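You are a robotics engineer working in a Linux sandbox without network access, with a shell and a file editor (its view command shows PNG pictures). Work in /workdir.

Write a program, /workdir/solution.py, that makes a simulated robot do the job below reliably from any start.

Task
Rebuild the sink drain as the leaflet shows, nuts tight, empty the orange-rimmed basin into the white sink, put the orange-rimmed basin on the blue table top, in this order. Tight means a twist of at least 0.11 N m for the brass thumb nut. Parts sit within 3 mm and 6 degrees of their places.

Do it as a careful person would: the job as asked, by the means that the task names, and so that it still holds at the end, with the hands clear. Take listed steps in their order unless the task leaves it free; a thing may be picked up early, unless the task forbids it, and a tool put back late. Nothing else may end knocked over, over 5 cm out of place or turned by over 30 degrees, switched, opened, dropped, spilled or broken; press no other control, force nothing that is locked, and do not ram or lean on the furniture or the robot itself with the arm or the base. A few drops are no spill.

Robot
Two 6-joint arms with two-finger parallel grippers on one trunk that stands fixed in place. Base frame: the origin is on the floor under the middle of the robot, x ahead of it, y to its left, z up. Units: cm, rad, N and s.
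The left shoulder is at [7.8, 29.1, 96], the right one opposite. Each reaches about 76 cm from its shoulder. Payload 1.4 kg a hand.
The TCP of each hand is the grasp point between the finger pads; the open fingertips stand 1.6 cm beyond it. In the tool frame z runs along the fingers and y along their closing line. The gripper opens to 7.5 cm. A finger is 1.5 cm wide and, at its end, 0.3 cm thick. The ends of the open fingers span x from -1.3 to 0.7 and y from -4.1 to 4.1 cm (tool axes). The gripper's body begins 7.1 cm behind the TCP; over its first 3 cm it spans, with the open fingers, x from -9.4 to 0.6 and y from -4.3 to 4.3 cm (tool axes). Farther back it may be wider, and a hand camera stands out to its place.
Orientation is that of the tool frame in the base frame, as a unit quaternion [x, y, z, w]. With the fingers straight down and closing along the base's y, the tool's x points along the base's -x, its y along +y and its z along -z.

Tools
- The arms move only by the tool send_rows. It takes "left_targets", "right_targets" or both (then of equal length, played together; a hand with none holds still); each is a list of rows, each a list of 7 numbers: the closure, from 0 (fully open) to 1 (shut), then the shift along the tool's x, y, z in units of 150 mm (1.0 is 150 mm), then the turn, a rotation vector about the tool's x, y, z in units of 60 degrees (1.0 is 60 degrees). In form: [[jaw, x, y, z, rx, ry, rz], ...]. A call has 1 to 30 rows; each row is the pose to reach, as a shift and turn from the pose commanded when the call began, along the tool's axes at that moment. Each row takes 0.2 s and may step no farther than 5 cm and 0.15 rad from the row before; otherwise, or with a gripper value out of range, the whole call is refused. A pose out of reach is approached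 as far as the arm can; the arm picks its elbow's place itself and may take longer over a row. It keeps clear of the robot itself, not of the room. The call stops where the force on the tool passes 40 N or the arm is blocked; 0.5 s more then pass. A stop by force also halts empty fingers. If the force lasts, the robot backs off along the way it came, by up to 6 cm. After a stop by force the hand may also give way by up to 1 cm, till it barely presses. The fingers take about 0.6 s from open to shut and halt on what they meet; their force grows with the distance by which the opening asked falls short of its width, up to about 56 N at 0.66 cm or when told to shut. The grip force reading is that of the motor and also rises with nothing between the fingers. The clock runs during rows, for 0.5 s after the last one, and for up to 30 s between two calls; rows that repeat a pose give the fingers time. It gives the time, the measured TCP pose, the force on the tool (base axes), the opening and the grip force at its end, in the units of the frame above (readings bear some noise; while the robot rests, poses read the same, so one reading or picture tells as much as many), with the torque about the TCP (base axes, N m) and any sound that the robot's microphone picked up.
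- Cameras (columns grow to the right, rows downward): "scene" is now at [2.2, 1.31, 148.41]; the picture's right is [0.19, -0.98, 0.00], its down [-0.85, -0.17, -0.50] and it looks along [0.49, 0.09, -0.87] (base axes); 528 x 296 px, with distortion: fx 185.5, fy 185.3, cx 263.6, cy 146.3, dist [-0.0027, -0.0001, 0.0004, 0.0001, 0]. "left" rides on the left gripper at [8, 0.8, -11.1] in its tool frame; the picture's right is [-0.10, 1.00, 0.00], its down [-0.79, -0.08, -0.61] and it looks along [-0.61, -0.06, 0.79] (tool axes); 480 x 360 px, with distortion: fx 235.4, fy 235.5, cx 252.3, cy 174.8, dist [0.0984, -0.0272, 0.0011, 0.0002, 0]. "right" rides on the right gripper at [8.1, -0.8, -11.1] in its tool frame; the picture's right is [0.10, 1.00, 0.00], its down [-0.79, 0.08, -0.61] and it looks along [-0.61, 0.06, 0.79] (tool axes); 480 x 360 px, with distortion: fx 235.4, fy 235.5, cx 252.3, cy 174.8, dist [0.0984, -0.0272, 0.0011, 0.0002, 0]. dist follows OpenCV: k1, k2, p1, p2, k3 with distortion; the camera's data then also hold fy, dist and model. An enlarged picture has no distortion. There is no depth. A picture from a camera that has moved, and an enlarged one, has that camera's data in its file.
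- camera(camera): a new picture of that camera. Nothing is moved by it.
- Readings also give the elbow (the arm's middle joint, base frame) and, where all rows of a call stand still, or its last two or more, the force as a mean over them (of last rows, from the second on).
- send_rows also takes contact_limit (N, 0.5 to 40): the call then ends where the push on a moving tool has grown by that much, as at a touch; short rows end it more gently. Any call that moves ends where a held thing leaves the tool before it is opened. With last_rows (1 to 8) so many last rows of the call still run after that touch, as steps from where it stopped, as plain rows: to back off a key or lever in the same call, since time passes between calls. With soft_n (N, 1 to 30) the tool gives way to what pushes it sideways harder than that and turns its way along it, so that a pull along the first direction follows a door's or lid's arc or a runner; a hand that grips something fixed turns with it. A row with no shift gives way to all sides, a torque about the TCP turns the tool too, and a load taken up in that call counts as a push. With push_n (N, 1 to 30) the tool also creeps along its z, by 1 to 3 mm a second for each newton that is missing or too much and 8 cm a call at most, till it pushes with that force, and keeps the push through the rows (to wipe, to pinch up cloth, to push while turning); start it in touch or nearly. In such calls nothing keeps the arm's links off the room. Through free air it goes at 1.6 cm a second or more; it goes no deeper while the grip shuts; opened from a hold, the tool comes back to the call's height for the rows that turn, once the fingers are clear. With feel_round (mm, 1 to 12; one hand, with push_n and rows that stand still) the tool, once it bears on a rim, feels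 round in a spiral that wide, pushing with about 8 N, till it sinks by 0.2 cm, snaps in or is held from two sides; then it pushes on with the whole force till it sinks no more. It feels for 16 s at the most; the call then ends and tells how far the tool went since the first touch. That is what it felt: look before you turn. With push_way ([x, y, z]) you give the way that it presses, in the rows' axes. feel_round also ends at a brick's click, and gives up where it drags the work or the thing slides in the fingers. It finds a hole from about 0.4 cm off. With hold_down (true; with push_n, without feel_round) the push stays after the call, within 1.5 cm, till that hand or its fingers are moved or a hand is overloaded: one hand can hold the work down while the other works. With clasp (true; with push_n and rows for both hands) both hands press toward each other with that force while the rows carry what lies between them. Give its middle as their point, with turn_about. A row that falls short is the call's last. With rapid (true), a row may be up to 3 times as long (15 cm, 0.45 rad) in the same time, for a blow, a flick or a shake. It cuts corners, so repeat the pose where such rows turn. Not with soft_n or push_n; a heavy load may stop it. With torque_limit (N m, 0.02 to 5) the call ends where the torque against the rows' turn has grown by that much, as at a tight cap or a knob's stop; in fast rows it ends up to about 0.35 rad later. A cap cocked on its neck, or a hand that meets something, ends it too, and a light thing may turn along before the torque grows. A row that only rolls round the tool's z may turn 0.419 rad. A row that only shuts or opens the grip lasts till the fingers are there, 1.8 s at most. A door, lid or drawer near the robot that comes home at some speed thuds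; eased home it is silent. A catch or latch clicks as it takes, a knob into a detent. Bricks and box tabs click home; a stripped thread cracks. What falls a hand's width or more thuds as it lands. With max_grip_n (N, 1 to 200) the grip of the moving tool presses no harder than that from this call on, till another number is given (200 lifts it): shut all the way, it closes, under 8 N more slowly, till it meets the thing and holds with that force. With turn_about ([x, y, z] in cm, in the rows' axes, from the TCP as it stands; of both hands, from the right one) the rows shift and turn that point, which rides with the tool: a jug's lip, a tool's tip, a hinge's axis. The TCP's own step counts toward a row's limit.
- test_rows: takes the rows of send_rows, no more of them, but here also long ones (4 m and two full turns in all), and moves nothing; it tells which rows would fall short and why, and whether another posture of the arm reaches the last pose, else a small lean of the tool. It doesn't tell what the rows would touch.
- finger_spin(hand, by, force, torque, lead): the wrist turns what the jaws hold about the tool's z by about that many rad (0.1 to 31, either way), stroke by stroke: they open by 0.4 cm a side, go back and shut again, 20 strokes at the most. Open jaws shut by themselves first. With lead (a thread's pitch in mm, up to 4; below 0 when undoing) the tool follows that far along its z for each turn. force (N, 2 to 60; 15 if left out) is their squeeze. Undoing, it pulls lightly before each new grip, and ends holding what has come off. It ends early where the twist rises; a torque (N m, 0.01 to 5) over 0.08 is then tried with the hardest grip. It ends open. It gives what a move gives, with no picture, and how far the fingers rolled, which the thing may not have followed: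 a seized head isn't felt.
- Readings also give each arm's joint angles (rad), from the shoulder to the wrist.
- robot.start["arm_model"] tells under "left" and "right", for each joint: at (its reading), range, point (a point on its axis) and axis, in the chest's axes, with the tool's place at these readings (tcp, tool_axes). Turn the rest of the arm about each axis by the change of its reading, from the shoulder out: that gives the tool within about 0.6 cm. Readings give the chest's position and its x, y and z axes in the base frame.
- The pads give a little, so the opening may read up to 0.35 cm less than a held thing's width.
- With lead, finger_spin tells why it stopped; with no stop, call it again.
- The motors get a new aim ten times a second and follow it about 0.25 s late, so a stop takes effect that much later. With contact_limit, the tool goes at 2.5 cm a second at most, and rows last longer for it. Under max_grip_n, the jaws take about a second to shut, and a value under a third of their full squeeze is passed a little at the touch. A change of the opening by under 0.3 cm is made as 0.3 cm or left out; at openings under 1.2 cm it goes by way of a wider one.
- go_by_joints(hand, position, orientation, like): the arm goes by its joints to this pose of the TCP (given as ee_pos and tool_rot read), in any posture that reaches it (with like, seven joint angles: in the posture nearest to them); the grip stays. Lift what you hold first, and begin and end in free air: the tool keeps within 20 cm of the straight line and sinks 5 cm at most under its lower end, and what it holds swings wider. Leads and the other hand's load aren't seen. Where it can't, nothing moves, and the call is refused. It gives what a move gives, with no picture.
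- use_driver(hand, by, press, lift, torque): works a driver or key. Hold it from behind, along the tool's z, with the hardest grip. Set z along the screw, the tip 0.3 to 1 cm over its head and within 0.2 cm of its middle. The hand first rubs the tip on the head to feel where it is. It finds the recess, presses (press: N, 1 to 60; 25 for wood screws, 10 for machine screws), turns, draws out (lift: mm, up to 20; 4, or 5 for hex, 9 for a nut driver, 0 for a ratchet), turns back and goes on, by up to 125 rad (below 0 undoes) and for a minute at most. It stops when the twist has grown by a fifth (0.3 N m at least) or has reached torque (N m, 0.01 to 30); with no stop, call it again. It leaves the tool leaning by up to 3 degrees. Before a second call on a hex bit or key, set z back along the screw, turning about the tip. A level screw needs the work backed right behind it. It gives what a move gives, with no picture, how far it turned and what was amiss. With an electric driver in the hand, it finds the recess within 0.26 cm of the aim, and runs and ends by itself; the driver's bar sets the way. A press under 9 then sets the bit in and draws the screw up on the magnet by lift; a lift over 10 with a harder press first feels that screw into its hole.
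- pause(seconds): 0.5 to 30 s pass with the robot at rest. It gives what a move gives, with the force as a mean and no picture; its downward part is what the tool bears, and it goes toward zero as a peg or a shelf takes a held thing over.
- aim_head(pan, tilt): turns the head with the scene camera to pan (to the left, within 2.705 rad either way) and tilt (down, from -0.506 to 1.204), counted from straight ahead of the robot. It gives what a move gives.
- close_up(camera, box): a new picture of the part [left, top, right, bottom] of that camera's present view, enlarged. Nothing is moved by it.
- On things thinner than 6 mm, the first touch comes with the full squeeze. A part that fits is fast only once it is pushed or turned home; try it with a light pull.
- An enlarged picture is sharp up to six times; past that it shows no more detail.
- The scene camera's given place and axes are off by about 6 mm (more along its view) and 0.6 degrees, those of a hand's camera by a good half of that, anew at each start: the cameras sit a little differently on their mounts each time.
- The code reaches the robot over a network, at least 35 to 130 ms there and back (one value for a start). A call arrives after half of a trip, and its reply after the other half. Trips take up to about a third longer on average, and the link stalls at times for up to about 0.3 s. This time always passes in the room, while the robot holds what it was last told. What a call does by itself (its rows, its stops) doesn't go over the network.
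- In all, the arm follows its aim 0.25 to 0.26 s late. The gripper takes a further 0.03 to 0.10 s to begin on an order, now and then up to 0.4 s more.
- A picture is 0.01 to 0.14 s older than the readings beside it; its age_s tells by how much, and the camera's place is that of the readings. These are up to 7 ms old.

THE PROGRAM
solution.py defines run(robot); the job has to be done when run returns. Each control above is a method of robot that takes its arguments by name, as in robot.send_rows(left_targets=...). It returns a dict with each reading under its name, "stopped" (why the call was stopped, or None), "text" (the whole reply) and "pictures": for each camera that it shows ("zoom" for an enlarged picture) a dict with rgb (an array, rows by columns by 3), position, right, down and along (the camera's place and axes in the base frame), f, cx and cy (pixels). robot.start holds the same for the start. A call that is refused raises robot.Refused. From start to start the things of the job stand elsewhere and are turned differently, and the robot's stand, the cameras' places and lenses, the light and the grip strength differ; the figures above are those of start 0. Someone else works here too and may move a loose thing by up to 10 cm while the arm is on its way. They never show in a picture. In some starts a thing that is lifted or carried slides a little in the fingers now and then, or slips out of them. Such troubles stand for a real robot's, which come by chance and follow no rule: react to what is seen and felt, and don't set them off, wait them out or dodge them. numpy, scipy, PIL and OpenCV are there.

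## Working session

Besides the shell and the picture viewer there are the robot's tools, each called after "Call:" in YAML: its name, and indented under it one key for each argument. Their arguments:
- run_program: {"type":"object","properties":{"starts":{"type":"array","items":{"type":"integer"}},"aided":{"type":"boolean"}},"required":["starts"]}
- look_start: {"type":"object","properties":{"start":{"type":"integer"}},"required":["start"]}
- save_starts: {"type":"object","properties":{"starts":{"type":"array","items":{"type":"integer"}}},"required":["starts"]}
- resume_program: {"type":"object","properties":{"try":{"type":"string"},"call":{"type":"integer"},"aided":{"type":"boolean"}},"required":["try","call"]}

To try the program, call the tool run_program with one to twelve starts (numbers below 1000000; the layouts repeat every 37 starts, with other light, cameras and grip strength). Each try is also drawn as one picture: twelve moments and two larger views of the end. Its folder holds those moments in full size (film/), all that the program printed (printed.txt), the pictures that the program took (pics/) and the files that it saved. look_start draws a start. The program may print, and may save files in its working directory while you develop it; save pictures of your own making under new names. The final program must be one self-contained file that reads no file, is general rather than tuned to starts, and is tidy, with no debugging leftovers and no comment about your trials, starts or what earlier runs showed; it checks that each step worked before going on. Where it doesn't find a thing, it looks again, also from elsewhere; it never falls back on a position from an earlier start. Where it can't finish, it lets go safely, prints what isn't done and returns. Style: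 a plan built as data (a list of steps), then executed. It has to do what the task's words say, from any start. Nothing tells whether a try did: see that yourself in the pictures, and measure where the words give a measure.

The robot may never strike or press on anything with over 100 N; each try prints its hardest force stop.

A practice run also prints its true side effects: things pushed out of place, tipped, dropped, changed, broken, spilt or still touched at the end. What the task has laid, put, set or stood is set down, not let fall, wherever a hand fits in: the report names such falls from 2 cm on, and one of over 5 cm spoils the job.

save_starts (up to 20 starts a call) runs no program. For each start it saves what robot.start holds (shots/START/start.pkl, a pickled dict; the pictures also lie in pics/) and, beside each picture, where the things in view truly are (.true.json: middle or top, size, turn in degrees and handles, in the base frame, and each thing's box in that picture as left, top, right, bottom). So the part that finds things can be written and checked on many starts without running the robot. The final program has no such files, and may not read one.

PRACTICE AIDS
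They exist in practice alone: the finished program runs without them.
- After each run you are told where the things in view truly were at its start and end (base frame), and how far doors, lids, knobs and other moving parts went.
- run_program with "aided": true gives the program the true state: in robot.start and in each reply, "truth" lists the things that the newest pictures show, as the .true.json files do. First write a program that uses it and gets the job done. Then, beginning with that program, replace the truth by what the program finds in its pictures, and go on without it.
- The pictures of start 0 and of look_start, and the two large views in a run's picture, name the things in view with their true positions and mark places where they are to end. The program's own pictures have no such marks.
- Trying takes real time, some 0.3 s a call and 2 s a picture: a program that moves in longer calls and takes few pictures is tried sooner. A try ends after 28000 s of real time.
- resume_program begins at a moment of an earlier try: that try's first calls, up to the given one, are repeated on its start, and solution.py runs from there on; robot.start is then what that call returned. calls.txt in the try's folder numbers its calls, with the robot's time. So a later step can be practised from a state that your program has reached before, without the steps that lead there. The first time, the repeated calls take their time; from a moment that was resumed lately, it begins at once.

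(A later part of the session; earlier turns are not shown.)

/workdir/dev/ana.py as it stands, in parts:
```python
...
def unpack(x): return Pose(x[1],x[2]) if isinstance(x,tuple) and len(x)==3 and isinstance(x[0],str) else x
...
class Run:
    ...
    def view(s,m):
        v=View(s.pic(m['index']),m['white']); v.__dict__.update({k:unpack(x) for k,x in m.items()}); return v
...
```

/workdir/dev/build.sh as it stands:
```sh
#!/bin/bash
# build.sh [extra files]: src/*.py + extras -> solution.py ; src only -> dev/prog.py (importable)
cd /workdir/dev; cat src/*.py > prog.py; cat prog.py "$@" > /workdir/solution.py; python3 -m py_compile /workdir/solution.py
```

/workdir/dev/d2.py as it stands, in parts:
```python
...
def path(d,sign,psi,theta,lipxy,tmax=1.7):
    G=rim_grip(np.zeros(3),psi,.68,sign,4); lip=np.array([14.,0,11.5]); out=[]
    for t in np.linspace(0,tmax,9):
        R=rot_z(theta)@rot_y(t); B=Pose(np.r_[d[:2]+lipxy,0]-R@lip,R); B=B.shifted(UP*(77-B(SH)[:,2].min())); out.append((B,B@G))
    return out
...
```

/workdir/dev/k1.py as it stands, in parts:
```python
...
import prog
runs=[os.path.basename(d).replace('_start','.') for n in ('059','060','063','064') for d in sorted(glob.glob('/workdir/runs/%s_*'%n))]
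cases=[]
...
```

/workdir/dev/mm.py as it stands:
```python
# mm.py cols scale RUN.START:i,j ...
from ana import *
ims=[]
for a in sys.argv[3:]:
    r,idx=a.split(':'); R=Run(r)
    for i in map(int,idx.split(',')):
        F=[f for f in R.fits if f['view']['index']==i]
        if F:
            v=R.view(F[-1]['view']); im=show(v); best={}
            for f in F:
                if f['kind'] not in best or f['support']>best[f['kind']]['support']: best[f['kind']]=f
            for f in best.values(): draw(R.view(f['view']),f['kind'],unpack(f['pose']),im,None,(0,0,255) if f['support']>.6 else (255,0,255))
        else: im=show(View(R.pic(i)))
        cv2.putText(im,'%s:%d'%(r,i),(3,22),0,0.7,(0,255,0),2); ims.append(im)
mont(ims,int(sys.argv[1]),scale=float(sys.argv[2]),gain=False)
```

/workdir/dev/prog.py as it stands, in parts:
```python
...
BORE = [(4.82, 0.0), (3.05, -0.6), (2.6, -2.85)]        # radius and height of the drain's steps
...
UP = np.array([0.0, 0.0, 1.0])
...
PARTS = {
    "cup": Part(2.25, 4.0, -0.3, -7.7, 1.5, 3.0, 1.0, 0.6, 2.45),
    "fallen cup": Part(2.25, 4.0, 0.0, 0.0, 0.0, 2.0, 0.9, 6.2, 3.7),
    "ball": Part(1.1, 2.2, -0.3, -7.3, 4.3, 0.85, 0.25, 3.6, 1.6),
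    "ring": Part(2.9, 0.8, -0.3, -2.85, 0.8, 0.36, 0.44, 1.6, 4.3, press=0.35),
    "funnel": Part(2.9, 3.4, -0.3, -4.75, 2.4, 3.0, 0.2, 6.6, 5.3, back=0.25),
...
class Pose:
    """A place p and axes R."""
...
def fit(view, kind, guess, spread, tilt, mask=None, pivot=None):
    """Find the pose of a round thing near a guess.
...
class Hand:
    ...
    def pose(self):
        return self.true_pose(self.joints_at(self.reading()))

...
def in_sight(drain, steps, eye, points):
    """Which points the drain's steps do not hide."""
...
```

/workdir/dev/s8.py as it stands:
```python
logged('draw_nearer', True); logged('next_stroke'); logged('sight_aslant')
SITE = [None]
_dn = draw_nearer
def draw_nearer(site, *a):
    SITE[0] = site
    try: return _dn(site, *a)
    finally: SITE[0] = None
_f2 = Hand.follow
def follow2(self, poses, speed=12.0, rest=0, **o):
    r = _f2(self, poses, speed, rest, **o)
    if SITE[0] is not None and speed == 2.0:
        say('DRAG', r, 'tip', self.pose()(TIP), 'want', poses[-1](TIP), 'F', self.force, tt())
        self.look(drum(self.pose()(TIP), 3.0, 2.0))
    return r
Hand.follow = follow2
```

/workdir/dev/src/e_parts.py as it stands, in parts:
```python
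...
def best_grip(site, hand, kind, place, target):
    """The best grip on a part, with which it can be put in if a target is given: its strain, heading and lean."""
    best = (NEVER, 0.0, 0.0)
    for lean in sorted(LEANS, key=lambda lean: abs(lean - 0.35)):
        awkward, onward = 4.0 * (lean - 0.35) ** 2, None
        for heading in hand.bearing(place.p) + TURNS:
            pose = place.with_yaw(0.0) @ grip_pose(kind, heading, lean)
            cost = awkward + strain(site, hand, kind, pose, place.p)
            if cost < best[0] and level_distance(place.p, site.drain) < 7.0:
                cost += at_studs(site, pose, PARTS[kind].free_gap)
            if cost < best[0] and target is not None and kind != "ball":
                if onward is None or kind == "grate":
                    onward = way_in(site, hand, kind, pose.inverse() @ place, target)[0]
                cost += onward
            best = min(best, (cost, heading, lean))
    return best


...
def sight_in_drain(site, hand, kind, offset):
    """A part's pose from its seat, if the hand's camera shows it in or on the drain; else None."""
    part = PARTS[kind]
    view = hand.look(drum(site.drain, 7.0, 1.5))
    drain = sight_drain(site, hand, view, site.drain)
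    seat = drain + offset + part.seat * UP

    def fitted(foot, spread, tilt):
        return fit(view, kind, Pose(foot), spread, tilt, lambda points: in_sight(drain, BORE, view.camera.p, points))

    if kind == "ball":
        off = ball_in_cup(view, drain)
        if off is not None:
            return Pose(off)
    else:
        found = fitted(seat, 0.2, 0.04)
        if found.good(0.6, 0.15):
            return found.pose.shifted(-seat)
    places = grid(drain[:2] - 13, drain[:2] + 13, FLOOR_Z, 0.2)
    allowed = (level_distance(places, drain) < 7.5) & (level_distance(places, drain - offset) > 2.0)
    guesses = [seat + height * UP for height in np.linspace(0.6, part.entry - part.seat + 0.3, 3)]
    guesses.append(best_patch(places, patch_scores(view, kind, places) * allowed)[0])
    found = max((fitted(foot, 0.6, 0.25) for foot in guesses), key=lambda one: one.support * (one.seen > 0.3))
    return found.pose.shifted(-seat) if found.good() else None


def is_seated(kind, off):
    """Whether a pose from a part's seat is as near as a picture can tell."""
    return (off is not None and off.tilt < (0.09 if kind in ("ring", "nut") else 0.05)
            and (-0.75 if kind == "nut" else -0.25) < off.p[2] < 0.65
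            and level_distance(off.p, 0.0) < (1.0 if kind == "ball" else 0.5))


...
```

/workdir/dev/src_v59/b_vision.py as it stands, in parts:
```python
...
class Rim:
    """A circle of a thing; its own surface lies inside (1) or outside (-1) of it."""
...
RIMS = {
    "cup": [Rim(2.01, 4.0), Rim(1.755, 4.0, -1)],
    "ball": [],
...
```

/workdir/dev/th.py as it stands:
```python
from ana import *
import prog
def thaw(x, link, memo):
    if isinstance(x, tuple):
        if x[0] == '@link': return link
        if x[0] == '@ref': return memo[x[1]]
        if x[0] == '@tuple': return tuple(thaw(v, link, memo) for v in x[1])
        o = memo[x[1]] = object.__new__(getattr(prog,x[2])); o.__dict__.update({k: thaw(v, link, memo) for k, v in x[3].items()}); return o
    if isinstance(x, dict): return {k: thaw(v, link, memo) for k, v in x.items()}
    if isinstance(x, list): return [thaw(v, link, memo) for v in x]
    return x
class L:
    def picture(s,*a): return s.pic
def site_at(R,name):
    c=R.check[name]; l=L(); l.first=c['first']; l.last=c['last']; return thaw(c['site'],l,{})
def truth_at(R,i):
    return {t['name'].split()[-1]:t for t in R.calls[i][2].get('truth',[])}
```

```bash
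cd /workdir/dev; python3 - <<'EOF'
import re
p='src/b_vision.py'; s=open(p).read()
s=s.replace('"cup": [Rim(2.01, 4.0), Rim(1.755, 4.0, -1)],','"cup": [Rim(2.01, 4.0), Rim(1.755, 4.0, -1), Rim(2.0, 0.4, 1, "near")],'); open(p,'w').write(s)
p='src/e_parts.py'; s=open(p).read()
s=s.replace("            best = min(best, (cost, heading, lean))\n","            if cost < best[0]:\n                best = (cost, heading, lean)\n"); open(p,'w').write(s)
EOF
cd /workdir; echo == 127; awk '/TROUBLE the ring was not found/,/===== put in the dip/' runs/064_start127/lines.txt | grep -v "basin at" | cut -c1-200 | sed -n 6,62p; echo == 126; awk '/TROUBLE the ring is not seated/,/===== put in the dip/' runs/064_start126/lines.txt | grep -v "basin at\|creep" | cut -c1-200 | sed -n 6,40p
```

```text
== 127
[283 430s p60] survey grate[57.6 22.6] sieve[44.4 38.4] funnel[52.7 11.9] nut[32.4  7.9] nut[59.4 32.5] basin [ 52.02 -47.5   74.  ] ring[ 51.7 -10.3  65. ] y-153.0 t21
      fit#82 p61 flange at [ 52.59 -10.77  67.01] d [-0.04  0.09  0.01] tilt [ 0. -0.] sup 0.97 seen 0.87 err 0.00
[287 440s p61] < sight_drain  R p61 [ 52.63 -10.86  67.  ] = [ 52.59 -10.77  67.01]  ring[ 51.7 -10.3  65. ] y-153.0 t21
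      fit#83 p61 ring at [ 52.49 -11.21  64.06] d [-0.1  -0.43 -0.1 ] tilt [0.9 2.7] sup 0.34 seen 0.55 err 0.00
      fit#84 p61 ring at [ 52.45 -11.15  64.77] d [-0.14 -0.38  0.01] tilt [ 7.2 18.4] sup 0.68 seen 0.75 err 0.00
      fit#85 p61 ring at [ 52.18 -11.47  65.09] d [-0.41 -0.7  -0.8 ] tilt [ 5.3 13.2] sup 0.43 seen 0.74 err 0.00
      fit#86 p61 ring at [ 52.18 -10.91  66.7 ] d [-0.41 -0.14 -0.32] tilt [ 2.7 -1.1] sup 0.31 seen 0.95 err 0.00
      fit#87 p61 ring at [57.82 -6.89 67.  ] d [0. 0. 0.] tilt [0. 0.] sup 0.00 seen 0.00 err 0.00
[287 440s p61] < sight_in_drain  R ring [0. 0. 0.] = P[-0.14 -0.38  0.61] t0.35  ring[ 51.7 -10.3  65. ] y-153.0 t21
      fit#88 p62 flange at [ 52.49 -10.71  67.03] d [-0.14  0.15  0.03] tilt [-0.1  0.1] sup 0.95 seen 0.88 err 0.00
[290 444s p62] < sight_drain  R p62 [ 52.63 -10.86  67.  ] = [ 52.49 -10.71  67.03]  ring[ 51.7 -10.3  65. ] y-153.0 t21
      fit#89 p62 ring at [ 52.34 -11.23  64.18] d [-0.15 -0.53 -0.  ] tilt [-0.9  1.3] sup 0.31 seen 0.56 err 0.00
      fit#90 p62 ring at [ 52.3  -11.11  64.87] d [-0.19 -0.4   0.09] tilt [ 7.1 19.3] sup 0.66 seen 0.74 err 0.00
      fit#91 p62 ring at [ 52.05 -11.15  65.09] d [-0.44 -0.44 -0.81] tilt [ 5.2 17.4] sup 0.58 seen 0.61 err 0.00
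      fit#92 p62 ring at [ 52.13 -10.64  66.43] d [-0.37  0.07 -0.61] tilt [ 4.1 -1.1] sup 0.38 seen 0.98 err 0.00
      fit#93 p62 ring at [ 56.41 -15.93  67.  ] d [0. 0. 0.] tilt [0. 0.] sup 0.00 seen 0.00 err 0.00
[290 444s p62] < sight_in_drain  R ring [0. 0. 0.] = P[-0.19 -0.4   0.69] t0.37  ring[ 51.7 -10.3  65. ] y-153.0 t21
[290 444s p62] > take  ring 5 None
[290 444s p62] < best_hand  ring P[ 52.44 -11.26  64.84] t0.00 None = (R (0.06 0.98 0.35))  ring[ 51.7 -10.3  65. ] y-153.0 t21
      fit#94 p63 flange at [ 52.7  -10.92  66.96] d [ 0.07 -0.06 -0.04] tilt [ 0.1 -0.1] sup 0.93 seen 0.91 err 0.00
[292 449s p63] < sight_drain  R p63 [ 52.63 -10.86  67.  ] = [ 52.7  -10.92  66.96]  ring[ 51.7 -10.3  65. ] y-153.0 t21
[292 449s p63] < sight_part  R ring P[ 52.44 -11.26  64.84] t0.00 1.00 = P[ 52.7  -10.92  64.41] t0.00  ring[ 51.7 -10.3  65. ] y-153.0 t21
[293 451s p63] creep r tip [ 53.11 -11.61  69.3 ] miss [-0.13  0.22 -0.1 ] F [-2. -0.  2.] gap 1.60  ring[ 51.7 -10.3  65. ] y-153.0 t21
[294 452s p63] creep r tip [ 52.9  -11.1   68.48] miss [-0.02 -0.06 -0.08] F [-2. -0.  1.] gap 1.60  ring[ 51.7 -10.3  65. ] y-153.0 t21
[295 453s p63] creep r tip [ 52.9  -10.95  67.94] miss [-0.08 -0.02 -0.14] F [-1. -1.  1.] gap 1.60  ring[ 51.7 -10.3  65. ] y-153.0 t21
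      fit#95 p64 flange at [ 52.64 -10.78  66.96] d [ 0.01  0.09 -0.04] tilt [ 0.1 -0.1] sup 0.89 seen 0.84 err 0.00
[296 453s p64] < sight_drain  R p64 [ 52.63 -10.86  67.  ] = [ 52.64 -10.78  66.96]  ring[ 51.7 -10.3  65. ] y-153.0 t21
[296 453s p64] < sight_part  R ring P[ 52.7  -10.92  64.41] t0.00 0.30 = P[ 52.64 -10.78  64.41] t0.00  ring[ 51.7 -10.3  65. ] y-153.0 t21
[297 454s p64] creep r tip [ 52.75 -10.67  67.34] miss [-0.06 -0.02 -0.04] F [-0. -1.  1.] gap 1.60  ring[ 51.7 -10.3  65. ] y-153.0 t21
[298 455s p64] creep r tip [ 52.6  -10.69  66.58] miss [ 0.09  0.   -0.  ] F [-0. -1.  0.] gap 1.60  ring[ 51.7 -10.3  65. ] y-153.0 t21
[299 456s p64] creep r tip [ 52.57 -10.7   65.81] miss [0.13 0.01 0.05] F [-1. -0.  1.] gap 1.60  ring[ 51.7 -10.3  65. ] y-153.0 t21
[300 456s p64] creep r tip [ 52.58 -10.63  65.1 ] miss [ 0.11 -0.06  0.04] F [-4. -2.  3.] gap 1.60  ring[ 51.7 -10.3  65. ] y-153.0 t21
[301 457s p64] creep r tip [ 52.71 -10.65  64.38] miss [-0.02 -0.04  0.04] F [-2. -1.  1.] gap 1.60  ring[ 51.7 -10.3  65. ] y-153.0 t21
[302 463s p64] set_gap r 4.30 -> 3.44 0N ring[ 51.7 -10.2  65.1] y-156.0 t20
      fit#96 p65 ring at [ 52.63 -10.79  68.82] d [0. 0. 0.] tilt [ 0.2 -0.1] sup 0.00 seen 0.00 err 0.00
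      fit#97 p65 ring at [ 52.42 -11.02  69.07] d [-0.21 -0.23  0.25] tilt [12.6 15.2] sup 0.38 seen 0.73 err 0.00
[304 465s p65] sight_held False p65 moved [0. 0. 0.] held [ 52.59 -10.81  68.81] ax[ 0.1 -0.1] yaw -0.1 ring[ 51.6 -10.4  69.4] y-156.0 t20
[304 465s p65] < take = R  ring[ 51.6 -10.4  69.4] y-156.0 t20
[304 465s p65] > set_aside  R [ 52.63 -10.86  67.  ]
[304 465s p65] < best_hand  ring P[ 42.53 -10.86  67.  ] t0.00 [ 52.63 -10.86  67.  ] = (R (0.15 1.08 0.30))  ring[ 51.6 -10.4  69.4] y-156.0 t20
[304 465s p65] < best_hand  ring P[43.88 -5.81 67.  ] t0.00 [ 52.63 -10.86  67.  ] = (R (0.12 0.97 0.30))  ring[ 51.6 -10.4  69.4] y-156.0 t20
[304 465s p65] < best_hand  ring P[ 43.88 -15.91  67.  ] t0.00 [ 52.63 -10.86  67.  ] = (R (0.17 0.36 0.25))  ring[ 51.6 -10.4  69.4] y-156.0 t20
[304 465s p65] < best_hand  ring P[47.58 -2.12 67.  ] t0.00 [ 52.63 -10.86  67.  ] = (R (0.21 1.19 0.45))  ring[ 51.6 -10.4  69.4] y-156.0 t20
[304 465s p65] < best_hand  ring P[ 47.58 -19.61  67.  ] t0.00 [ 52.63 -10.86  67.  ] = (R (0.37 -0.36 0.35))  ring[ 51.6 -10.4  69.4] y-156.0 t20
[304 465s p65] < best_hand  ring P[52.63 -0.76 67.  ] t0.00 [ 52.63 -10.86  67.  ] = (R (0.35 1.56 0.45))  ring[ 51.6 -10.4  69.4] y-156.0 t20
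[304 465s p65] < best_hand  ring P[ 52.63 -20.96  67.  ] t0.00 [ 52.63 -10.86  67.  ] = (R (0.75 -1.41 0.45))  ring[ 51.6 -10.4  69.4] y-156.0 t20
      fit#98 p66 ring at [44.47 -6.28 69.49] d [0. 0. 0.] tilt [-0.2 -0.1] sup 0.00 seen 0.00 err 0.00
      fit#99 p66 ring at [44.21 -6.79 69.92] d [-0.26 -0.5   0.43] tilt [ 8.4 15.1] sup 0.55 seen 0.76 err 0.00
[306 472s p66] sight_held True p66 moved [ 0.38  0.04 -0.6 ] held [44.15 -6.86 69.89] ax[ 8.4 15.1] yaw 8.7 ring[43.5 -6.  70. ] y-146.0 t20
[307 474s p66] creep r tip [44.28 -5.47 67.92] miss [0.13 0.13 0.25] F [0. 1. 1.] gap 3.44 held [43.92 -6.2  68.15] ax[0.1 0.5] ring[43.1 -5.4 68.4] y-144.0 t3
[308 475s p66] creep r tip [44.37 -5.21 67.61] miss [-0.06  0.04 -0.14] F [-2. -1.  1.] gap 3.44 held [44.   -5.94 67.84] ax[-0.1  0.4] ring[43.2 -5.3 68.1] y-144.0 t3
[309 476s p66] creep r tip [44.57 -4.95 67.57] miss [-0.32 -0.13 -0.54] F [ 0. -1.  1.] gap 3.44 held [44.2  -5.68 67.79] ax[-0.6 -0.1] ring[43.5 -5.1 68. ] y-144.0 t2
[310 477s p66] creep r tip [45.01 -4.69 67.61] miss [-0.76 -0.39 -0.96] F [-1. -1.  4.] gap 3.44 held [44.64 -5.42 67.81] ax[-1.3 -0.8] ring[43.9 -4.8 68. ] y-144.0 t2
[310 477s p66] > let_go  R 70.80
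[311 478s p66] set_gap r 1.60 -> 1.56 1N ring[43.8 -5.3 67.2] y-119.0 t0
[312 479s p66] < let_go = None  ring[43.8 -5.3 67.2] y-119.0 t0
[312 479s p66] < set_aside = None (4.1s) ring[43.8 -5.3 67.2] y-119.0 t0
== 126
[207 311s p48] survey grate[30.3 39.7] sieve[47.8 30.9] funnel[56.9 25.7] nut[42.1 13.9] nut[47.4 24. ] basin [ 41.77 -45.33  74.  ] ring[42.  -4.8 64.8] y-100.0 t8
      fit#66 p49 flange at [41.9  -4.59 67.01] d [-0.06  0.02  0.01] tilt [ 0.1 -0.1] sup 0.99 seen 0.87 err 0.00
[211 322s p49] < sight_drain  R p49 [41.96 -4.61 67.  ] = [41.9  -4.59 67.01]  ring[42.  -4.8 64.8] y-100.0 t8
      fit#67 p49 ring at [42.   -4.57 64.52] d [0.1  0.02 0.36] tilt [-0.5  2.3] sup 0.36 seen 0.78 err 0.00
      fit#68 p49 ring at [42.04 -4.32 64.6 ] d [ 0.14  0.27 -0.16] tilt [-3.  -6.7] sup 0.68 seen 0.74 err 0.00
      fit#69 p49 ring at [41.68 -4.68 65.16] d [-0.23 -0.09 -0.72] tilt [ -0.3 -12. ] sup 0.75 seen 0.60 err 0.00
      fit#70 p49 ring at [41.68 -4.81 66.07] d [-0.22 -0.22 -0.94] tilt [5.4 6.8] sup 0.35 seen 0.83 err 0.00
      fit#71 p49 ring at [48.44 -3.15 67.  ] d [0. 0. 0.] tilt [0. 0.] sup 0.00 seen 0.00 err 0.00
[211 322s p49] < sight_in_drain  R ring [0. 0. 0.] = P[-0.23 -0.09  1.01] t0.21  ring[42.  -4.8 64.8] y-100.0 t8
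      fit#72 p50 flange at [41.86 -4.46 67.02] d [-0.1   0.15  0.02] tilt [0.1 0. ] sup 0.94 seen 0.89 err 0.00
[214 326s p50] < sight_drain  R p50 [41.96 -4.61 67.  ] = [41.86 -4.46 67.02]  ring[42.  -4.8 64.8] y-100.0 t8
      fit#73 p50 ring at [42.07 -4.23 64.59] d [0.2  0.22 0.42] tilt [-1.4 -7.2] sup 0.61 seen 0.74 err 0.00
[214 326s p50] < sight_in_drain  R ring [0. 0. 0.] = P[0.2  0.22 0.42] t0.13  ring[42.  -4.8 64.8] y-100.0 t8
[214 326s p50] > take  ring 5 None
[214 326s p50] < best_hand  ring P[42.17 -4.39 64.57] t0.00 None = (R (0.00 0.62 0.35))  ring[42.  -4.8 64.8] y-100.0 t8
      fit#74 p51 flange at [41.96 -4.69 67.  ] d [ 0.   -0.08  0.  ] tilt [-0. -0.] sup 0.98 seen 0.93 err 0.00
[216 330s p51] < sight_drain  R p51 [41.96 -4.61 67.  ] = [41.96 -4.69 67.  ]  ring[42.  -4.8 64.8] y-100.0 t8
[216 330s p51] < sight_part  R ring P[42.17 -4.39 64.57] t0.00 1.00 = P[41.96 -4.69 64.45] t0.00  ring[42.  -4.8 64.8] y-100.0 t8
      fit#75 p52 flange at [41.87 -4.53 67.02] d [-0.09  0.08  0.02] tilt [-0. -0.] sup 0.92 seen 0.83 err 0.00
[220 333s p52] < sight_drain  R p52 [41.96 -4.61 67.  ] = [41.87 -4.53 67.02]  ring[42.  -4.8 64.8] y-100.0 t8
[220 333s p52] < sight_part  R ring P[41.96 -4.69 64.45] t0.00 0.30 = P[41.87 -4.53 64.47] t0.00  ring[42.  -4.8 64.8] y-100.0 t8
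[226 344s p52] set_gap r 4.30 -> 3.53 0N ring[42.  -4.9 64.8] y-100.0 t7
      fit#76 p53 ring at [41.77 -4.75 68.91] d [ 0.04 -0.06 -0.03] tilt [-0.4 -1. ] sup 0.27 seen 0.73 err 0.00
      fit#77 p53 ring at [41.74 -4.55 69.09] d [0.01 0.14 0.15] tilt [-2.2 -6.9] sup 0.86 seen 0.70 err 0.00
[228 346s p53] sight_held True p53 moved [-0.13  0.1  -0.11] held [41.8  -4.49 69.12] ax[-2.2 -6.9] yaw -0.2 ring[41.7 -5.  69.2] y-100.0 t7
[228 346s p53] < take = R  ring[41.7 -5.  69.2] y-100.0 t7
[228 346s p53] > set_aside  R [41.96 -4.61 67.  ]
[228 346s p53] < best_hand  ring P[31.86 -4.61 67.  ] t0.00 [41.96 -4.61 67.  ] = (R (0.09 1.18 0.30))  ring[41.7 -5.  69.2] y-100.0 t7
[228 346s p53] < best_hand  ring P[33.21  0.44 67.  ] t0.00 [41.96 -4.61 67.  ] = (R (0.06 1.04 0.35))  ring[41.7 -5.  69.2] y-100.0 t7
[228 346s p53] < best_hand  ring P[33.21 -9.66 67.  ] t0.00 [41.96 -4.61 67.  ] = (R (0.13 0.64 0.25))  ring[41.7 -5.  69.2] y-100.0 t7
[228 346s p53] < best_hand  ring P[36.91  4.14 67.  ] t0.00 [41.96 -4.61 67.  ] = (R (0.13 1.43 0.40))  ring[41.7 -5.  69.2] y-100.0 t7
[228 346s p53] < best_hand  ring P[ 36.91 -13.36  67.  ] t0.00 [41.96 -4.61 67.  ] = (L (0.18 -1.15 0.50))  ring[41.7 -5.  69.2] y-100.0 t7
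[228 346s p53] < best_hand  ring P[41.96  5.49 67.  ] t0.00 [41.96 -4.61 67.  ] = (R (0.22 1.58 0.45))  ring[41.7 -5.  69.2] y-100.0 t7
[228 346s p53] < best_hand  ring P[ 41.96 -14.71  67.  ] t0.00 [41.96 -4.61 67.  ] = (L (0.29 -1.49 0.50))  ring[41.7 -5.  69.2] y-100.0 t7
[228 346s p53] < best_hand  ring P[46.23  4.55 67.  ] t0.00 [41.96 -4.61 67.  ] = (R (0.18 1.31 0.45))  ring[41.7 -5.  69.2] y-100.0 t7
```

```bash
cd /workdir/dev; python3 mm.py 3 0.9 064.127:52,53,61 064.126:46,49,50
```

```text
(no output)
```

View /workdir/m.png

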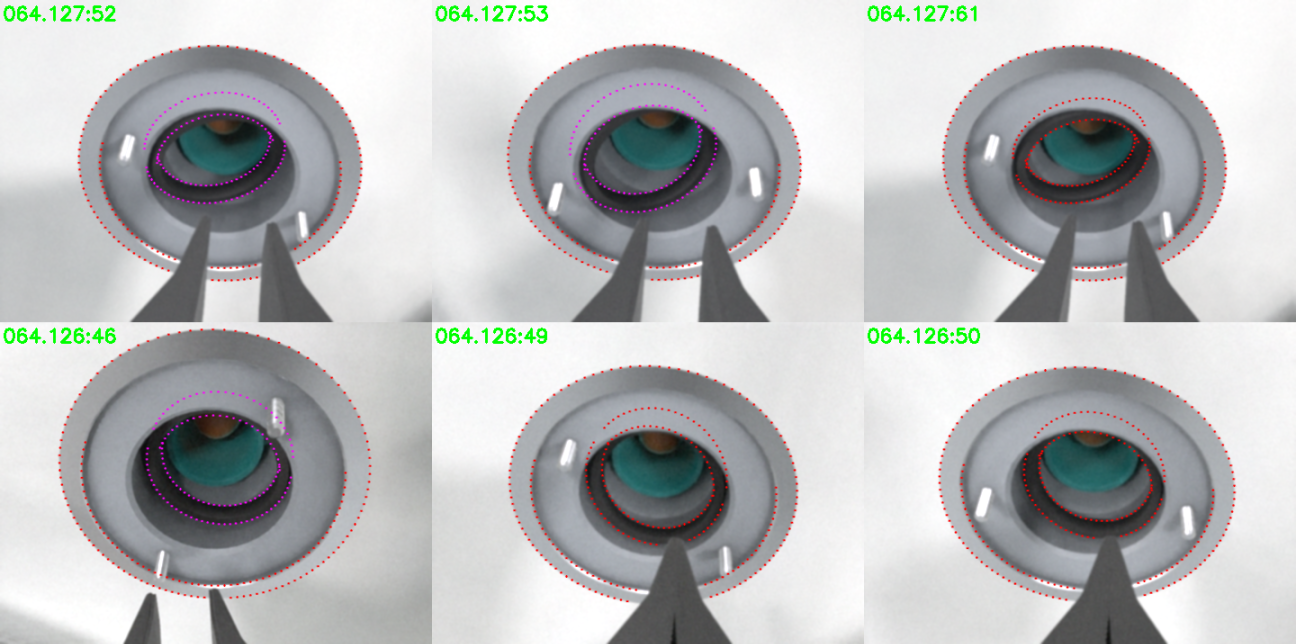

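```bash
cd /workdir/dev; cat > k6.py <<'EOF'
from th import *
import prog
def search(v,kind,drain):
    part=PARTS[kind]; seat=drain+part.seat*UP
    def fitted(g,s,t): return fit(v,kind,g,s,t,lambda P: in_sight(drain,BORE,v.camera.p,P))
    gs=[seat+h*UP for h in np.linspace(0.6,part.entry-part.seat+0.3,3)]
    fs=[fitted(Pose(g),0.6,0.25) for g in gs]
    one=max(fs,key=lambda o:o.support*(o.seen>.3))
    f2=[fitted(f.pose,0.3,0.1) for f in fs]
    two=max(f2,key=lambda o:o.support*(o.seen>.3))
    three=fitted(one.pose,0.3,0.1)
    return 'one %.2f t%.0f z%.1f | refit all %.2f t%.0f z%.1f | refit best %.2f'%(one.support,np.degrees(one.pose.tilt),(one.pose.p-seat)[2],two.support,np.degrees(two.pose.tilt),(two.pose.p-seat)[2],three.support)
def case(R,i):
    f=[f for f in R.fits if f['view']['index']==i and f['kind']=='flange'][-1]
    return R.view(f['view']),unpack(f['pose']).p
for r,idx in (('064.127',(52,53,61,62)),('064.126',(46,49,50))):
    R=Run(r)
    for i in idx:
        v,d=case(R,i); print(r,i,search(v,'ring',d))
print('empty:')
for n in ('063','064'):
    for d in sorted(glob.glob('/workdir/runs/%s_*'%n)):
        r=os.path.basename(d).replace('_start','.'); R=Run(r)
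        i=[f['view']['index'] for f in R.fits if f['kind']=='cup' and f['spread']==0.2][-1]
        v,d=case(R,i); print(r,i,search(v,'ring',d))
EOF
./build.sh; python3 k6.py
```

```text
064.127 52 one 0.58 t17 z1.0 | refit all 0.66 t20 z0.7 | refit best 0.66
064.127 53 one 0.59 t15 z1.2 | refit all 0.72 t21 z0.8 | refit best 0.72
064.127 61 one 0.68 t20 z0.6 | refit all 0.68 t20 z0.6 | refit best 0.68
064.127 62 one 0.66 t21 z0.7 | refit all 0.72 t21 z0.8 | refit best 0.71
064.126 46 one 0.73 t10 z0.9 | refit all 0.72 t10 z0.9 | refit best 0.72
064.126 49 one 0.75 t12 z1.0 | refit all 0.75 t12 z1.0 | refit best 0.75
064.126 50 one 0.73 t11 z1.0 | refit all 0.75 t11 z1.1 | refit best 0.75
empty:
063.104 26 one 0.26 t5 z2.5 | refit all 0.26 t6 z2.5 | refit best 0.26
063.105 26 one 0.43 t4 z2.3 | refit all 0.43 t4 z2.3 | refit best 0.43
063.109 26 one 0.32 t5 z2.3 | refit all 0.31 t5 z2.3 | refit best 0.31
063.246 26 one 0.38 t4 z2.1 | refit all 0.38 t4 z2.1 | refit best 0.38
063.94 26 one 0.33 t3 z2.0 | refit all 0.31 t3 z2.0 | refit best 0.31
063.95 26 one 0.29 t6 z2.4 | refit all 0.30 t5 z2.4 | refit best 0.29
063.96 26 one 0.26 t5 z2.3 | refit all 0.26 t5 z2.3 | refit best 0.25
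063.97 26 one 0.25 t5 z2.4 | refit all 0.25 t5 z2.4 | refit best 0.25
064.106 26 one 0.33 t5 z2.1 | refit all 0.35 t4 z2.0 | refit best 0.31
064.107 31 one 0.24 t4 z-0.3 | refit all 0.24 t5 z-0.3 | refit best 0.24
064.108 26 one 0.42 t4 z2.2 | refit all 0.42 t4 z2.2 | refit best 0.42
064.123 26 one 0.22 t6 z2.5 | refit all 0.23 t6 z2.5 | refit best 0.23
064.124 28 one 0.29 t6 z2.3 | refit all 0.28 t7 z2.3 | refit best 0.28
064.125 26 one 0.42 t4 z2.2 | refit all 0.42 t4 z2.2 | refit best 0.41
064.126 26 one 0.29 t5 z2.3 | refit all 0.27 t5 z2.3 | refit best 0.27
064.127 26 one 0.38 t4 z2.1 | refit all 0.40 t4 z2.1 | refit best 0.39
```

```bash
cd /workdir/dev; python3 - <<'EOF'
p='src/e_parts.py'; s=open(p).read()
old=s[s.index("    def fitted(foot, spread, tilt):"):s.index("def is_seated")]
new=old.replace("""    def fitted(foot, spread, tilt):
        return fit(view, kind, Pose(foot), spread, tilt, lambda points: in_sight(drain, BORE, view.camera.p, points))
""","""    def fitted(guess, spread, tilt):
        return fit(view, kind, guess, spread, tilt, lambda points: in_sight(drain, BORE, view.camera.p, points))
""").replace("found = fitted(seat, 0.2, 0.04)","found = fitted(Pose(seat), 0.2, 0.04)").replace("""    found = max((fitted(foot, 0.6, 0.25) for foot in guesses), key=lambda one: one.support * (one.seen > 0.3))
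""","""    rough = max((fitted(Pose(foot), 0.6, 0.25) for foot in guesses), key=lambda one: one.support * (one.seen > 0.3))
    found = max(rough, fitted(rough.pose, 0.3, 0.1), key=lambda one: one.support)
""")
assert new!=old
s=s.replace(old,new); open(p,'w').write(s)
EOF
./build.sh; python3 unused.py; sed -n '/^def sight_in_drain/,/^def is_seated/p' src/e_parts.py; ./build.sh dbg.py wrap.py s4.py s8.py
```

```text
2428 lines; >120: 0 >130: 0 120
def sight_in_drain(site, hand, kind, offset):
    """A part's pose from its seat, if the hand's camera shows it in or on the drain; else None."""
    part = PARTS[kind]
    view = hand.look(drum(site.drain, 7.0, 1.5))
    drain = sight_drain(site, hand, view, site.drain)
    seat = drain + offset + part.seat * UP

    def fitted(guess, spread, tilt):
        return fit(view, kind, guess, spread, tilt, lambda points: in_sight(drain, BORE, view.camera.p, points))

    if kind == "ball":
        off = ball_in_cup(view, drain)
        if off is not None:
            return Pose(off)
    else:
        found = fitted(Pose(seat), 0.2, 0.04)
        if found.good(0.6, 0.15):
            return found.pose.shifted(-seat)
    places = grid(drain[:2] - 13, drain[:2] + 13, FLOOR_Z, 0.2)
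    allowed = (level_distance(places, drain) < 7.5) & (level_distance(places, drain - offset) > 2.0)
    guesses = [seat + height * UP for height in np.linspace(0.6, part.entry - part.seat + 0.3, 3)]
    guesses.append(best_patch(places, patch_scores(view, kind, places) * allowed)[0])
    rough = max((fitted(Pose(foot), 0.6, 0.25) for foot in guesses), key=lambda one: one.support * (one.seen > 0.3))
    found = max(rough, fitted(rough.pose, 0.3, 0.1), key=lambda one: one.support)
    return found.pose.shifted(-seat) if found.good() else None


def is_seated(kind, off):
```

Call:
run_program:
  starts: [128,129,130,148,149,150,151,152]
  aided: true

```text
start 128: the program ran to its end; ended at 1008 s after 516 calls; force stops 0; side effects: none; picture: runs/065_start128/film.png
truly, at the start (base frame, cm): teal trap cup middle [39.5, 50.1, 76.0], turned 70.0 degrees; orange float ball middle [26.2, 3.9, 75.5], turned -119.0 degrees; black seal ring middle [30.2, 19.0, 74.4], turned 134.0 degrees; blue dip funnel middle [45.5, 19.9, 75.7], turned -81.0 degrees; yellow hair sieve middle [58.5, 16.5, 74.7], turned 14.0 degrees; cream drain grate middle [54.1, 40.6, 75.1], turned 153.0 degrees; brass thumb nut middle [50.8, 26.8, 74.7], turned -169.0 degrees; brass thumb nut middle [37.0, 13.5, 74.7], turned -174.0 degrees; orange-rimmed basin middle [48.8, -46.6, 79.8], turned -20.0 degrees; blue table top top [57.9, -5.0, 74.0], turned -90.0 degrees; grey ball rest middle [30.9, 28.0, 74.2], turned -90.0 degrees
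truly, at the end (base frame, cm): teal trap cup middle [46.8, -5.0, 61.3], turned 34.0 degrees; orange float ball middle [46.9, -5.2, 60.8], turned -172.0 degrees; black seal ring middle [46.9, -5.1, 64.5], turned 135.0 degrees; blue dip funnel middle [47.0, -5.0, 64.0], turned -107.0 degrees; yellow hair sieve middle [47.1, -5.0, 65.5], turned 33.0 degrees; cream drain grate middle [46.8, -5.1, 67.5], turned 89.0 degrees; brass thumb nut middle [46.9, -8.9, 67.5], turned 132.0 degrees; brass thumb nut middle [46.9, -1.1, 67.6], turned 104.0 degrees; orange-rimmed basin middle [49.1, -48.0, 79.8], turned -26.0 degrees; blue table top top [57.9, -5.0, 74.0], turned -90.0 degrees; grey ball rest middle [30.9, 28.0, 74.2], turned -90.0 degrees
truly, parts that move: long wall tap lever turns from 0 (shut) to 80 (open) degrees: 0 at the start, 0 to 0 on the way, 0 at the end
[516 1008s p103] DONE

start 129: the program ran to its end; ended at 1039 s after 534 calls; force stops 0; side effects: none; picture: runs/065_start129/film.png
truly, at the start (base frame, cm): teal trap cup middle [33.6, 33.3, 76.0], turned 158.0 degrees; orange float ball middle [25.0, 48.6, 75.1], turned 151.0 degrees; black seal ring middle [48.1, 29.6, 74.4], turned 41.0 degrees; blue dip funnel middle [37.4, 49.8, 75.7], turned 16.0 degrees; yellow hair sieve middle [33.8, 41.2, 74.7], turned 97.0 degrees; cream drain grate middle [52.4, 44.2, 75.1], turned 15.0 degrees; brass thumb nut middle [20.9, 37.7, 74.7], turned 103.0 degrees; brass thumb nut middle [40.7, 36.3, 74.7], turned -129.0 degrees; orange-rimmed basin middle [39.5, -34.0, 79.8], turned -17.0 degrees; blue table top top [52.9, 5.0, 74.0], turned -90.0 degrees; grey ball rest middle [25.9, 38.0, 74.2], turned -90.0 degrees
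truly, at the end (base frame, cm): teal trap cup middle [41.9, 5.0, 61.3], turned 143.0 degrees; black seal ring middle [41.8, 4.9, 64.5], turned -16.0 degrees; blue dip funnel middle [41.9, 4.8, 64.0], turned -53.0 degrees; yellow hair sieve middle [42.0, 4.8, 65.5], turned 27.0 degrees; cream drain grate middle [41.9, 4.9, 67.5], turned -88.0 degrees; brass thumb nut middle [41.9, 1.1, 67.5], turned 95.0 degrees; brass thumb nut middle [41.9, 8.9, 67.5], turned 172.0 degrees; orange-rimmed basin middle [39.3, -34.5, 79.8], turned -18.0 degrees; blue table top top [52.9, 5.0, 74.0], turned -90.0 degrees; grey ball rest middle [25.9, 38.0, 74.2], turned -90.0 degrees
[534 1039s p105] DONE

start 130: the program ran to its end; ended at 973 s after 493 calls; force stops 0; side effects: none; picture: runs/065_start130/film.png
truly, at the start (base frame, cm): teal trap cup middle [24.3, 34.7, 76.0], turned 168.0 degrees; orange float ball middle [34.1, 28.9, 75.1], turned 121.0 degrees; black seal ring middle [23.6, 14.4, 74.4], turned -109.0 degrees; blue dip funnel middle [33.7, 11.1, 75.7], turned -25.0 degrees; yellow hair sieve middle [47.5, 17.4, 74.7], turned -174.0 degrees; cream drain grate middle [48.3, 38.4, 75.1], turned -144.0 degrees; brass thumb nut middle [29.7, 40.8, 74.7], turned -169.0 degrees; brass thumb nut middle [21.3, 8.4, 74.7], turned -79.0 degrees; orange-rimmed basin middle [44.2, -48.0, 79.8], turned -124.0 degrees; blue table top top [52.9, -10.0, 74.0], turned -90.0 degrees; grey ball rest middle [25.9, 23.0, 74.2], turned -90.0 degrees
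truly, at the end (base frame, cm): orange float ball middle [41.9, -10.0, 60.8], turned 84.0 degrees; black seal ring middle [41.8, -9.9, 64.5], turned 107.0 degrees; blue dip funnel middle [41.9, -10.0, 64.0], turned -39.0 degrees; yellow hair sieve middle [41.9, -10.0, 65.5], turned 156.0 degrees; cream drain grate middle [41.9, -9.9, 67.5], turned 89.0 degrees; brass thumb nut middle [41.9, -13.9, 67.5], turned 58.0 degrees; brass thumb nut middle [41.9, -6.1, 67.6], turned -140.0 degrees; orange-rimmed basin middle [43.8, -48.5, 79.8], turned -128.0 degrees; blue table top top [52.9, -10.0, 74.0], turned -90.0 degrees; grey ball rest middle [25.9, 23.0, 74.2], turned -90.0 degrees
[493 973s p101] DONE

start 148: the program ran to its end; ended at 1014 s after 505 calls; force stops 0; side effects: none; picture: runs/065_start148/film.png
truly, at the start (base frame, cm): teal trap cup middle [64.1, 19.7, 76.0], turned 89.0 degrees; orange float ball middle [30.9, 36.5, 75.1], turned -76.0 degrees; black seal ring middle [29.9, 20.8, 74.4], turned -46.0 degrees; blue dip funnel middle [47.2, 20.6, 75.7], turned -98.0 degrees; yellow hair sieve middle [38.4, 21.4, 74.7], turned 179.0 degrees; cream drain grate middle [49.3, 35.0, 75.1], turned -45.0 degrees; brass thumb nut middle [24.2, 40.1, 74.7], turned -81.0 degrees; brass thumb nut middle [38.5, 33.7, 74.7], turned 108.0 degrees; orange-rimmed basin middle [51.2, -41.6, 79.8], turned -43.0 degrees; blue table top top [57.9, -5.0, 74.0], turned -90.0 degrees; grey ball rest middle [30.9, 28.0, 74.2], turned -90.0 degrees
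truly, at the end (base frame, cm): orange float ball middle [47.1, -5.0, 60.8], turned -159.0 degrees; black seal ring middle [46.8, -5.0, 64.5], turned -60.0 degrees; blue dip funnel middle [46.8, -5.1, 64.0], turned -129.0 degrees; yellow hair sieve middle [47.0, -5.0, 65.5], turned 101.0 degrees; cream drain grate middle [46.8, -5.0, 67.5], turned -91.0 degrees; brass thumb nut middle [46.9, -8.9, 67.5], turned 117.0 degrees; brass thumb nut middle [46.9, -1.1, 67.5], turned 33.0 degrees; orange-rimmed basin middle [51.0, -42.2, 79.8], turned -44.0 degrees; blue table top top [57.9, -5.0, 74.0], turned -90.0 degrees; grey ball rest middle [30.9, 28.0, 74.2], turned -90.0 degrees
truly, parts that move: long wall tap lever turns from 0 (shut) to 80 (open) degrees: 0 at the start, 0 to 0 on the way, 0 at the end
Going at it again, as the sieve does not stand where it was seen.
[505 1014s p104] DONE

start 149: the program ran to its end; ended at 1014 s after 512 calls; force stops 0; side effects: none; picture: runs/065_start149/film.png
truly, at the start (base frame, cm): teal trap cup middle [49.7, 16.8, 76.0], turned -38.0 degrees; orange float ball middle [44.6, 33.5, 75.1], turned -16.0 degrees; black seal ring middle [40.5, 25.5, 74.4], turned 169.0 degrees; blue dip funnel middle [58.5, 22.3, 75.7], turned -53.0 degrees; yellow hair sieve middle [39.6, 48.7, 74.7], turned 149.0 degrees; cream drain grate middle [55.4, 37.0, 75.1], turned -18.0 degrees; brass thumb nut middle [36.7, 35.4, 74.7], turned -50.0 degrees; brass thumb nut middle [31.3, 20.9, 74.7], turned -17.0 degrees; orange-rimmed basin middle [52.6, -47.6, 79.8], turned -40.0 degrees; blue table top top [57.9, -5.0, 74.0], turned -90.0 degrees; grey ball rest middle [30.9, 28.0, 74.2], turned -90.0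 degrees
truly, at the end (base frame, cm): teal trap cup middle [46.8, -5.0, 61.3], turned -34.0 degrees; orange float ball middle [46.9, -4.8, 60.8], turned -33.0 degrees; black seal ring middle [46.8, -5.0, 64.5], turned 134.0 degrees; blue dip funnel middle [46.9, -5.1, 64.0], turned -86.0 degrees; yellow hair sieve middle [46.8, -5.1, 65.6], turned 78.0 degrees; cream drain grate middle [46.8, -4.9, 67.5], turned -90.0 degrees; brass thumb nut middle [46.9, -8.9, 67.5], turned -126.0 degrees; brass thumb nut middle [46.9, -1.1, 67.5], turned -48.0 degrees; orange-rimmed basin middle [52.2, -47.7, 79.8], turned -42.0 degrees; blue table top top [57.9, -5.0, 74.0], turned -90.0 degrees; grey ball rest middle [30.9, 28.0, 74.2], turned -90.0 degrees
truly, parts that move: long wall tap lever turns from 0 (shut) to 80 (open) degrees: 0 at the start, 0 to 0 on the way, 0 at the end
Going at it again, as the ring slipped out of the fingers.
[512 1013s p106] DONE

start 150: the program ran to its end; ended at 1123 s after 555 calls; force stops 0; side effects: none; picture: runs/065_start150/film.png
truly, at the start (base frame, cm): teal trap cup middle [28.4, 18.5, 76.0], turned 51.0 degrees; orange float ball middle [53.4, 11.5, 75.5], turned -47.0 degrees; black seal ring middle [36.3, 16.5, 74.4], turned 88.0 degrees; blue dip funnel middle [62.3, 20.3, 75.7], turned 109.0 degrees; yellow hair sieve middle [44.2, 22.7, 74.7], turned -106.0 degrees; cream drain grate middle [55.5, 43.1, 75.1], turned 123.0 degrees; brass thumb nut middle [33.5, 41.5, 74.7], turned 119.0 degrees; brass thumb nut middle [42.6, 39.2, 74.7], turned 68.0 degrees; orange-rimmed basin middle [50.1, -48.1, 79.8], turned -15.0 degrees; blue table top top [62.9, -5.0, 74.0], turned -90.0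 degrees; grey ball rest middle [35.9, 28.0, 74.2], turned -90.0 degrees
truly, at the end (base frame, cm): teal trap cup middle [51.8, -5.1, 61.3], turned 4.0 degrees; orange float ball middle [52.0, -5.0, 60.8], turned -88.0 degrees; black seal ring middle [52.0, -5.0, 64.5], turned 70.0 degrees; yellow hair sieve middle [52.0, -5.1, 65.5], turned 174.0 degrees; cream drain grate middle [52.0, -5.0, 67.5], turned 89.0 degrees; brass thumb nut middle [51.9, -8.9, 67.5], turned 36.0 degrees; brass thumb nut middle [51.9, -1.1, 67.5], turned -33.0 degrees; orange-rimmed basin middle [49.7, -48.5, 79.8], turned -19.0 degrees; blue table top top [62.9, -5.0, 74.0], turned -90.0 degrees; grey ball rest middle [35.9, 28.0, 74.2], turned -90.0 degrees
Going at it again, as the sieve does not stand where it was seen.
[555 1123s p107] DONE

start 151: the program ran to its end; ended at 997 s after 486 calls; force stops 1, the hardest at 40 N; side effects: spilled 7 ml or g; picture: runs/065_start151/film.png
truly, at the start (base frame, cm): teal trap cup middle [61.6, 38.9, 76.0], turned -179.0 degrees; orange float ball middle [43.9, 42.9, 75.1], turned -101.0 degrees; black seal ring middle [54.0, 30.4, 74.4], turned 64.0 degrees; blue dip funnel middle [24.5, 49.0, 75.7], turned 68.0 degrees; yellow hair sieve middle [41.6, 29.7, 74.7], turned -74.0 degrees; cream drain grate middle [59.8, 49.7, 75.1], turned -81.0 degrees; brass thumb nut middle [32.6, 47.4, 74.7], turned -66.0 degrees; brass thumb nut middle [49.5, 44.8, 74.7], turned 102.0 degrees; orange-rimmed basin middle [44.4, -35.7, 79.8], turned 111.0 degrees; blue table top top [57.9, 5.0, 74.0], turned -90.0 degrees; grey ball rest middle [30.9, 38.0, 74.2], turned -90.0 degrees
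truly, at the end (base frame, cm): teal trap cup middle [46.8, 5.0, 61.3], turned 146.0 degrees; orange float ball middle [46.7, 5.0, 60.8], turned -137.0 degrees; blue dip funnel middle [46.9, 5.0, 64.0], turned -56.0 degrees; yellow hair sieve middle [46.8, 4.8, 65.5], turned -116.0 degrees; cream drain grate middle [46.8, 5.1, 67.5], turned -90.0 degrees; brass thumb nut middle [46.9, 1.1, 67.5], turned -147.0 degrees; brass thumb nut middle [46.9, 8.9, 67.5], turned 44.0 degrees; orange-rimmed basin middle [43.8, -37.1, 79.8], turned 104.0 degrees; blue table top top [57.9, 5.0, 74.0], turned -90.0 degrees; grey ball rest middle [30.9, 38.0, 74.2], turned -90.0 degrees
[486 997s p101] DONE

start 152: the program ran to its end; ended at 1074 s after 527 calls; force stops 1, the hardest at 40 N; side effects: none; picture: runs/065_start152/film.png
truly, at the start (base frame, cm): teal trap cup middle [56.4, 34.2, 76.0], turned 26.0 degrees; orange float ball middle [45.9, 13.2, 75.1], turned -75.0 degrees; black seal ring middle [46.3, 44.1, 74.4], turned -17.0 degrees; blue dip funnel middle [44.8, 26.6, 75.7], turned -74.0 degrees; yellow hair sieve middle [32.5, 15.2, 74.7], turned 176.0 degrees; cream drain grate middle [60.1, 22.5, 75.1], turned -142.0 degrees; brass thumb nut middle [47.2, 35.8, 74.7], turned -164.0 degrees; brass thumb nut middle [39.4, 17.9, 74.7], turned -144.0 degrees; orange-rimmed basin middle [55.3, -51.2, 79.8], turned 28.0 degrees; blue table top top [62.9, -10.0, 74.0], turned -90.0 degrees; grey ball rest middle [35.9, 23.0, 74.2], turned -90.0 degrees
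truly, at the end (base frame, cm): teal trap cup middle [51.9, -10.1, 61.3], turned 0.0 degrees; orange float ball middle [51.9, -10.2, 60.8], turned -66.0 degrees; black seal ring middle [51.9, -10.0, 64.5], turned -44.0 degrees; blue dip funnel middle [51.9, -10.0, 64.0], turned -112.0 degrees; yellow hair sieve middle [51.9, -9.9, 65.5], turned 157.0 degrees; cream drain grate middle [51.9, -10.1, 67.5], turned -90.0 degrees; brass thumb nut middle [51.9, -13.9, 67.5], turned 115.0 degrees; brass thumb nut middle [51.9, -6.1, 67.5], turned 168.0 degrees; orange-rimmed basin middle [54.9, -51.9, 79.8], turned 24.0 degrees; blue table top top [62.9, -10.0, 74.0], turned -90.0 degrees; grey ball rest middle [35.9, 23.0, 74.2], turned -90.0 degrees
truly, parts that move: long wall tap lever turns from 0 (shut) to 80 (open) degrees: 0 at the start, 0 to 0 on the way, 0 at the end
[527 1073s p103] DONE
```

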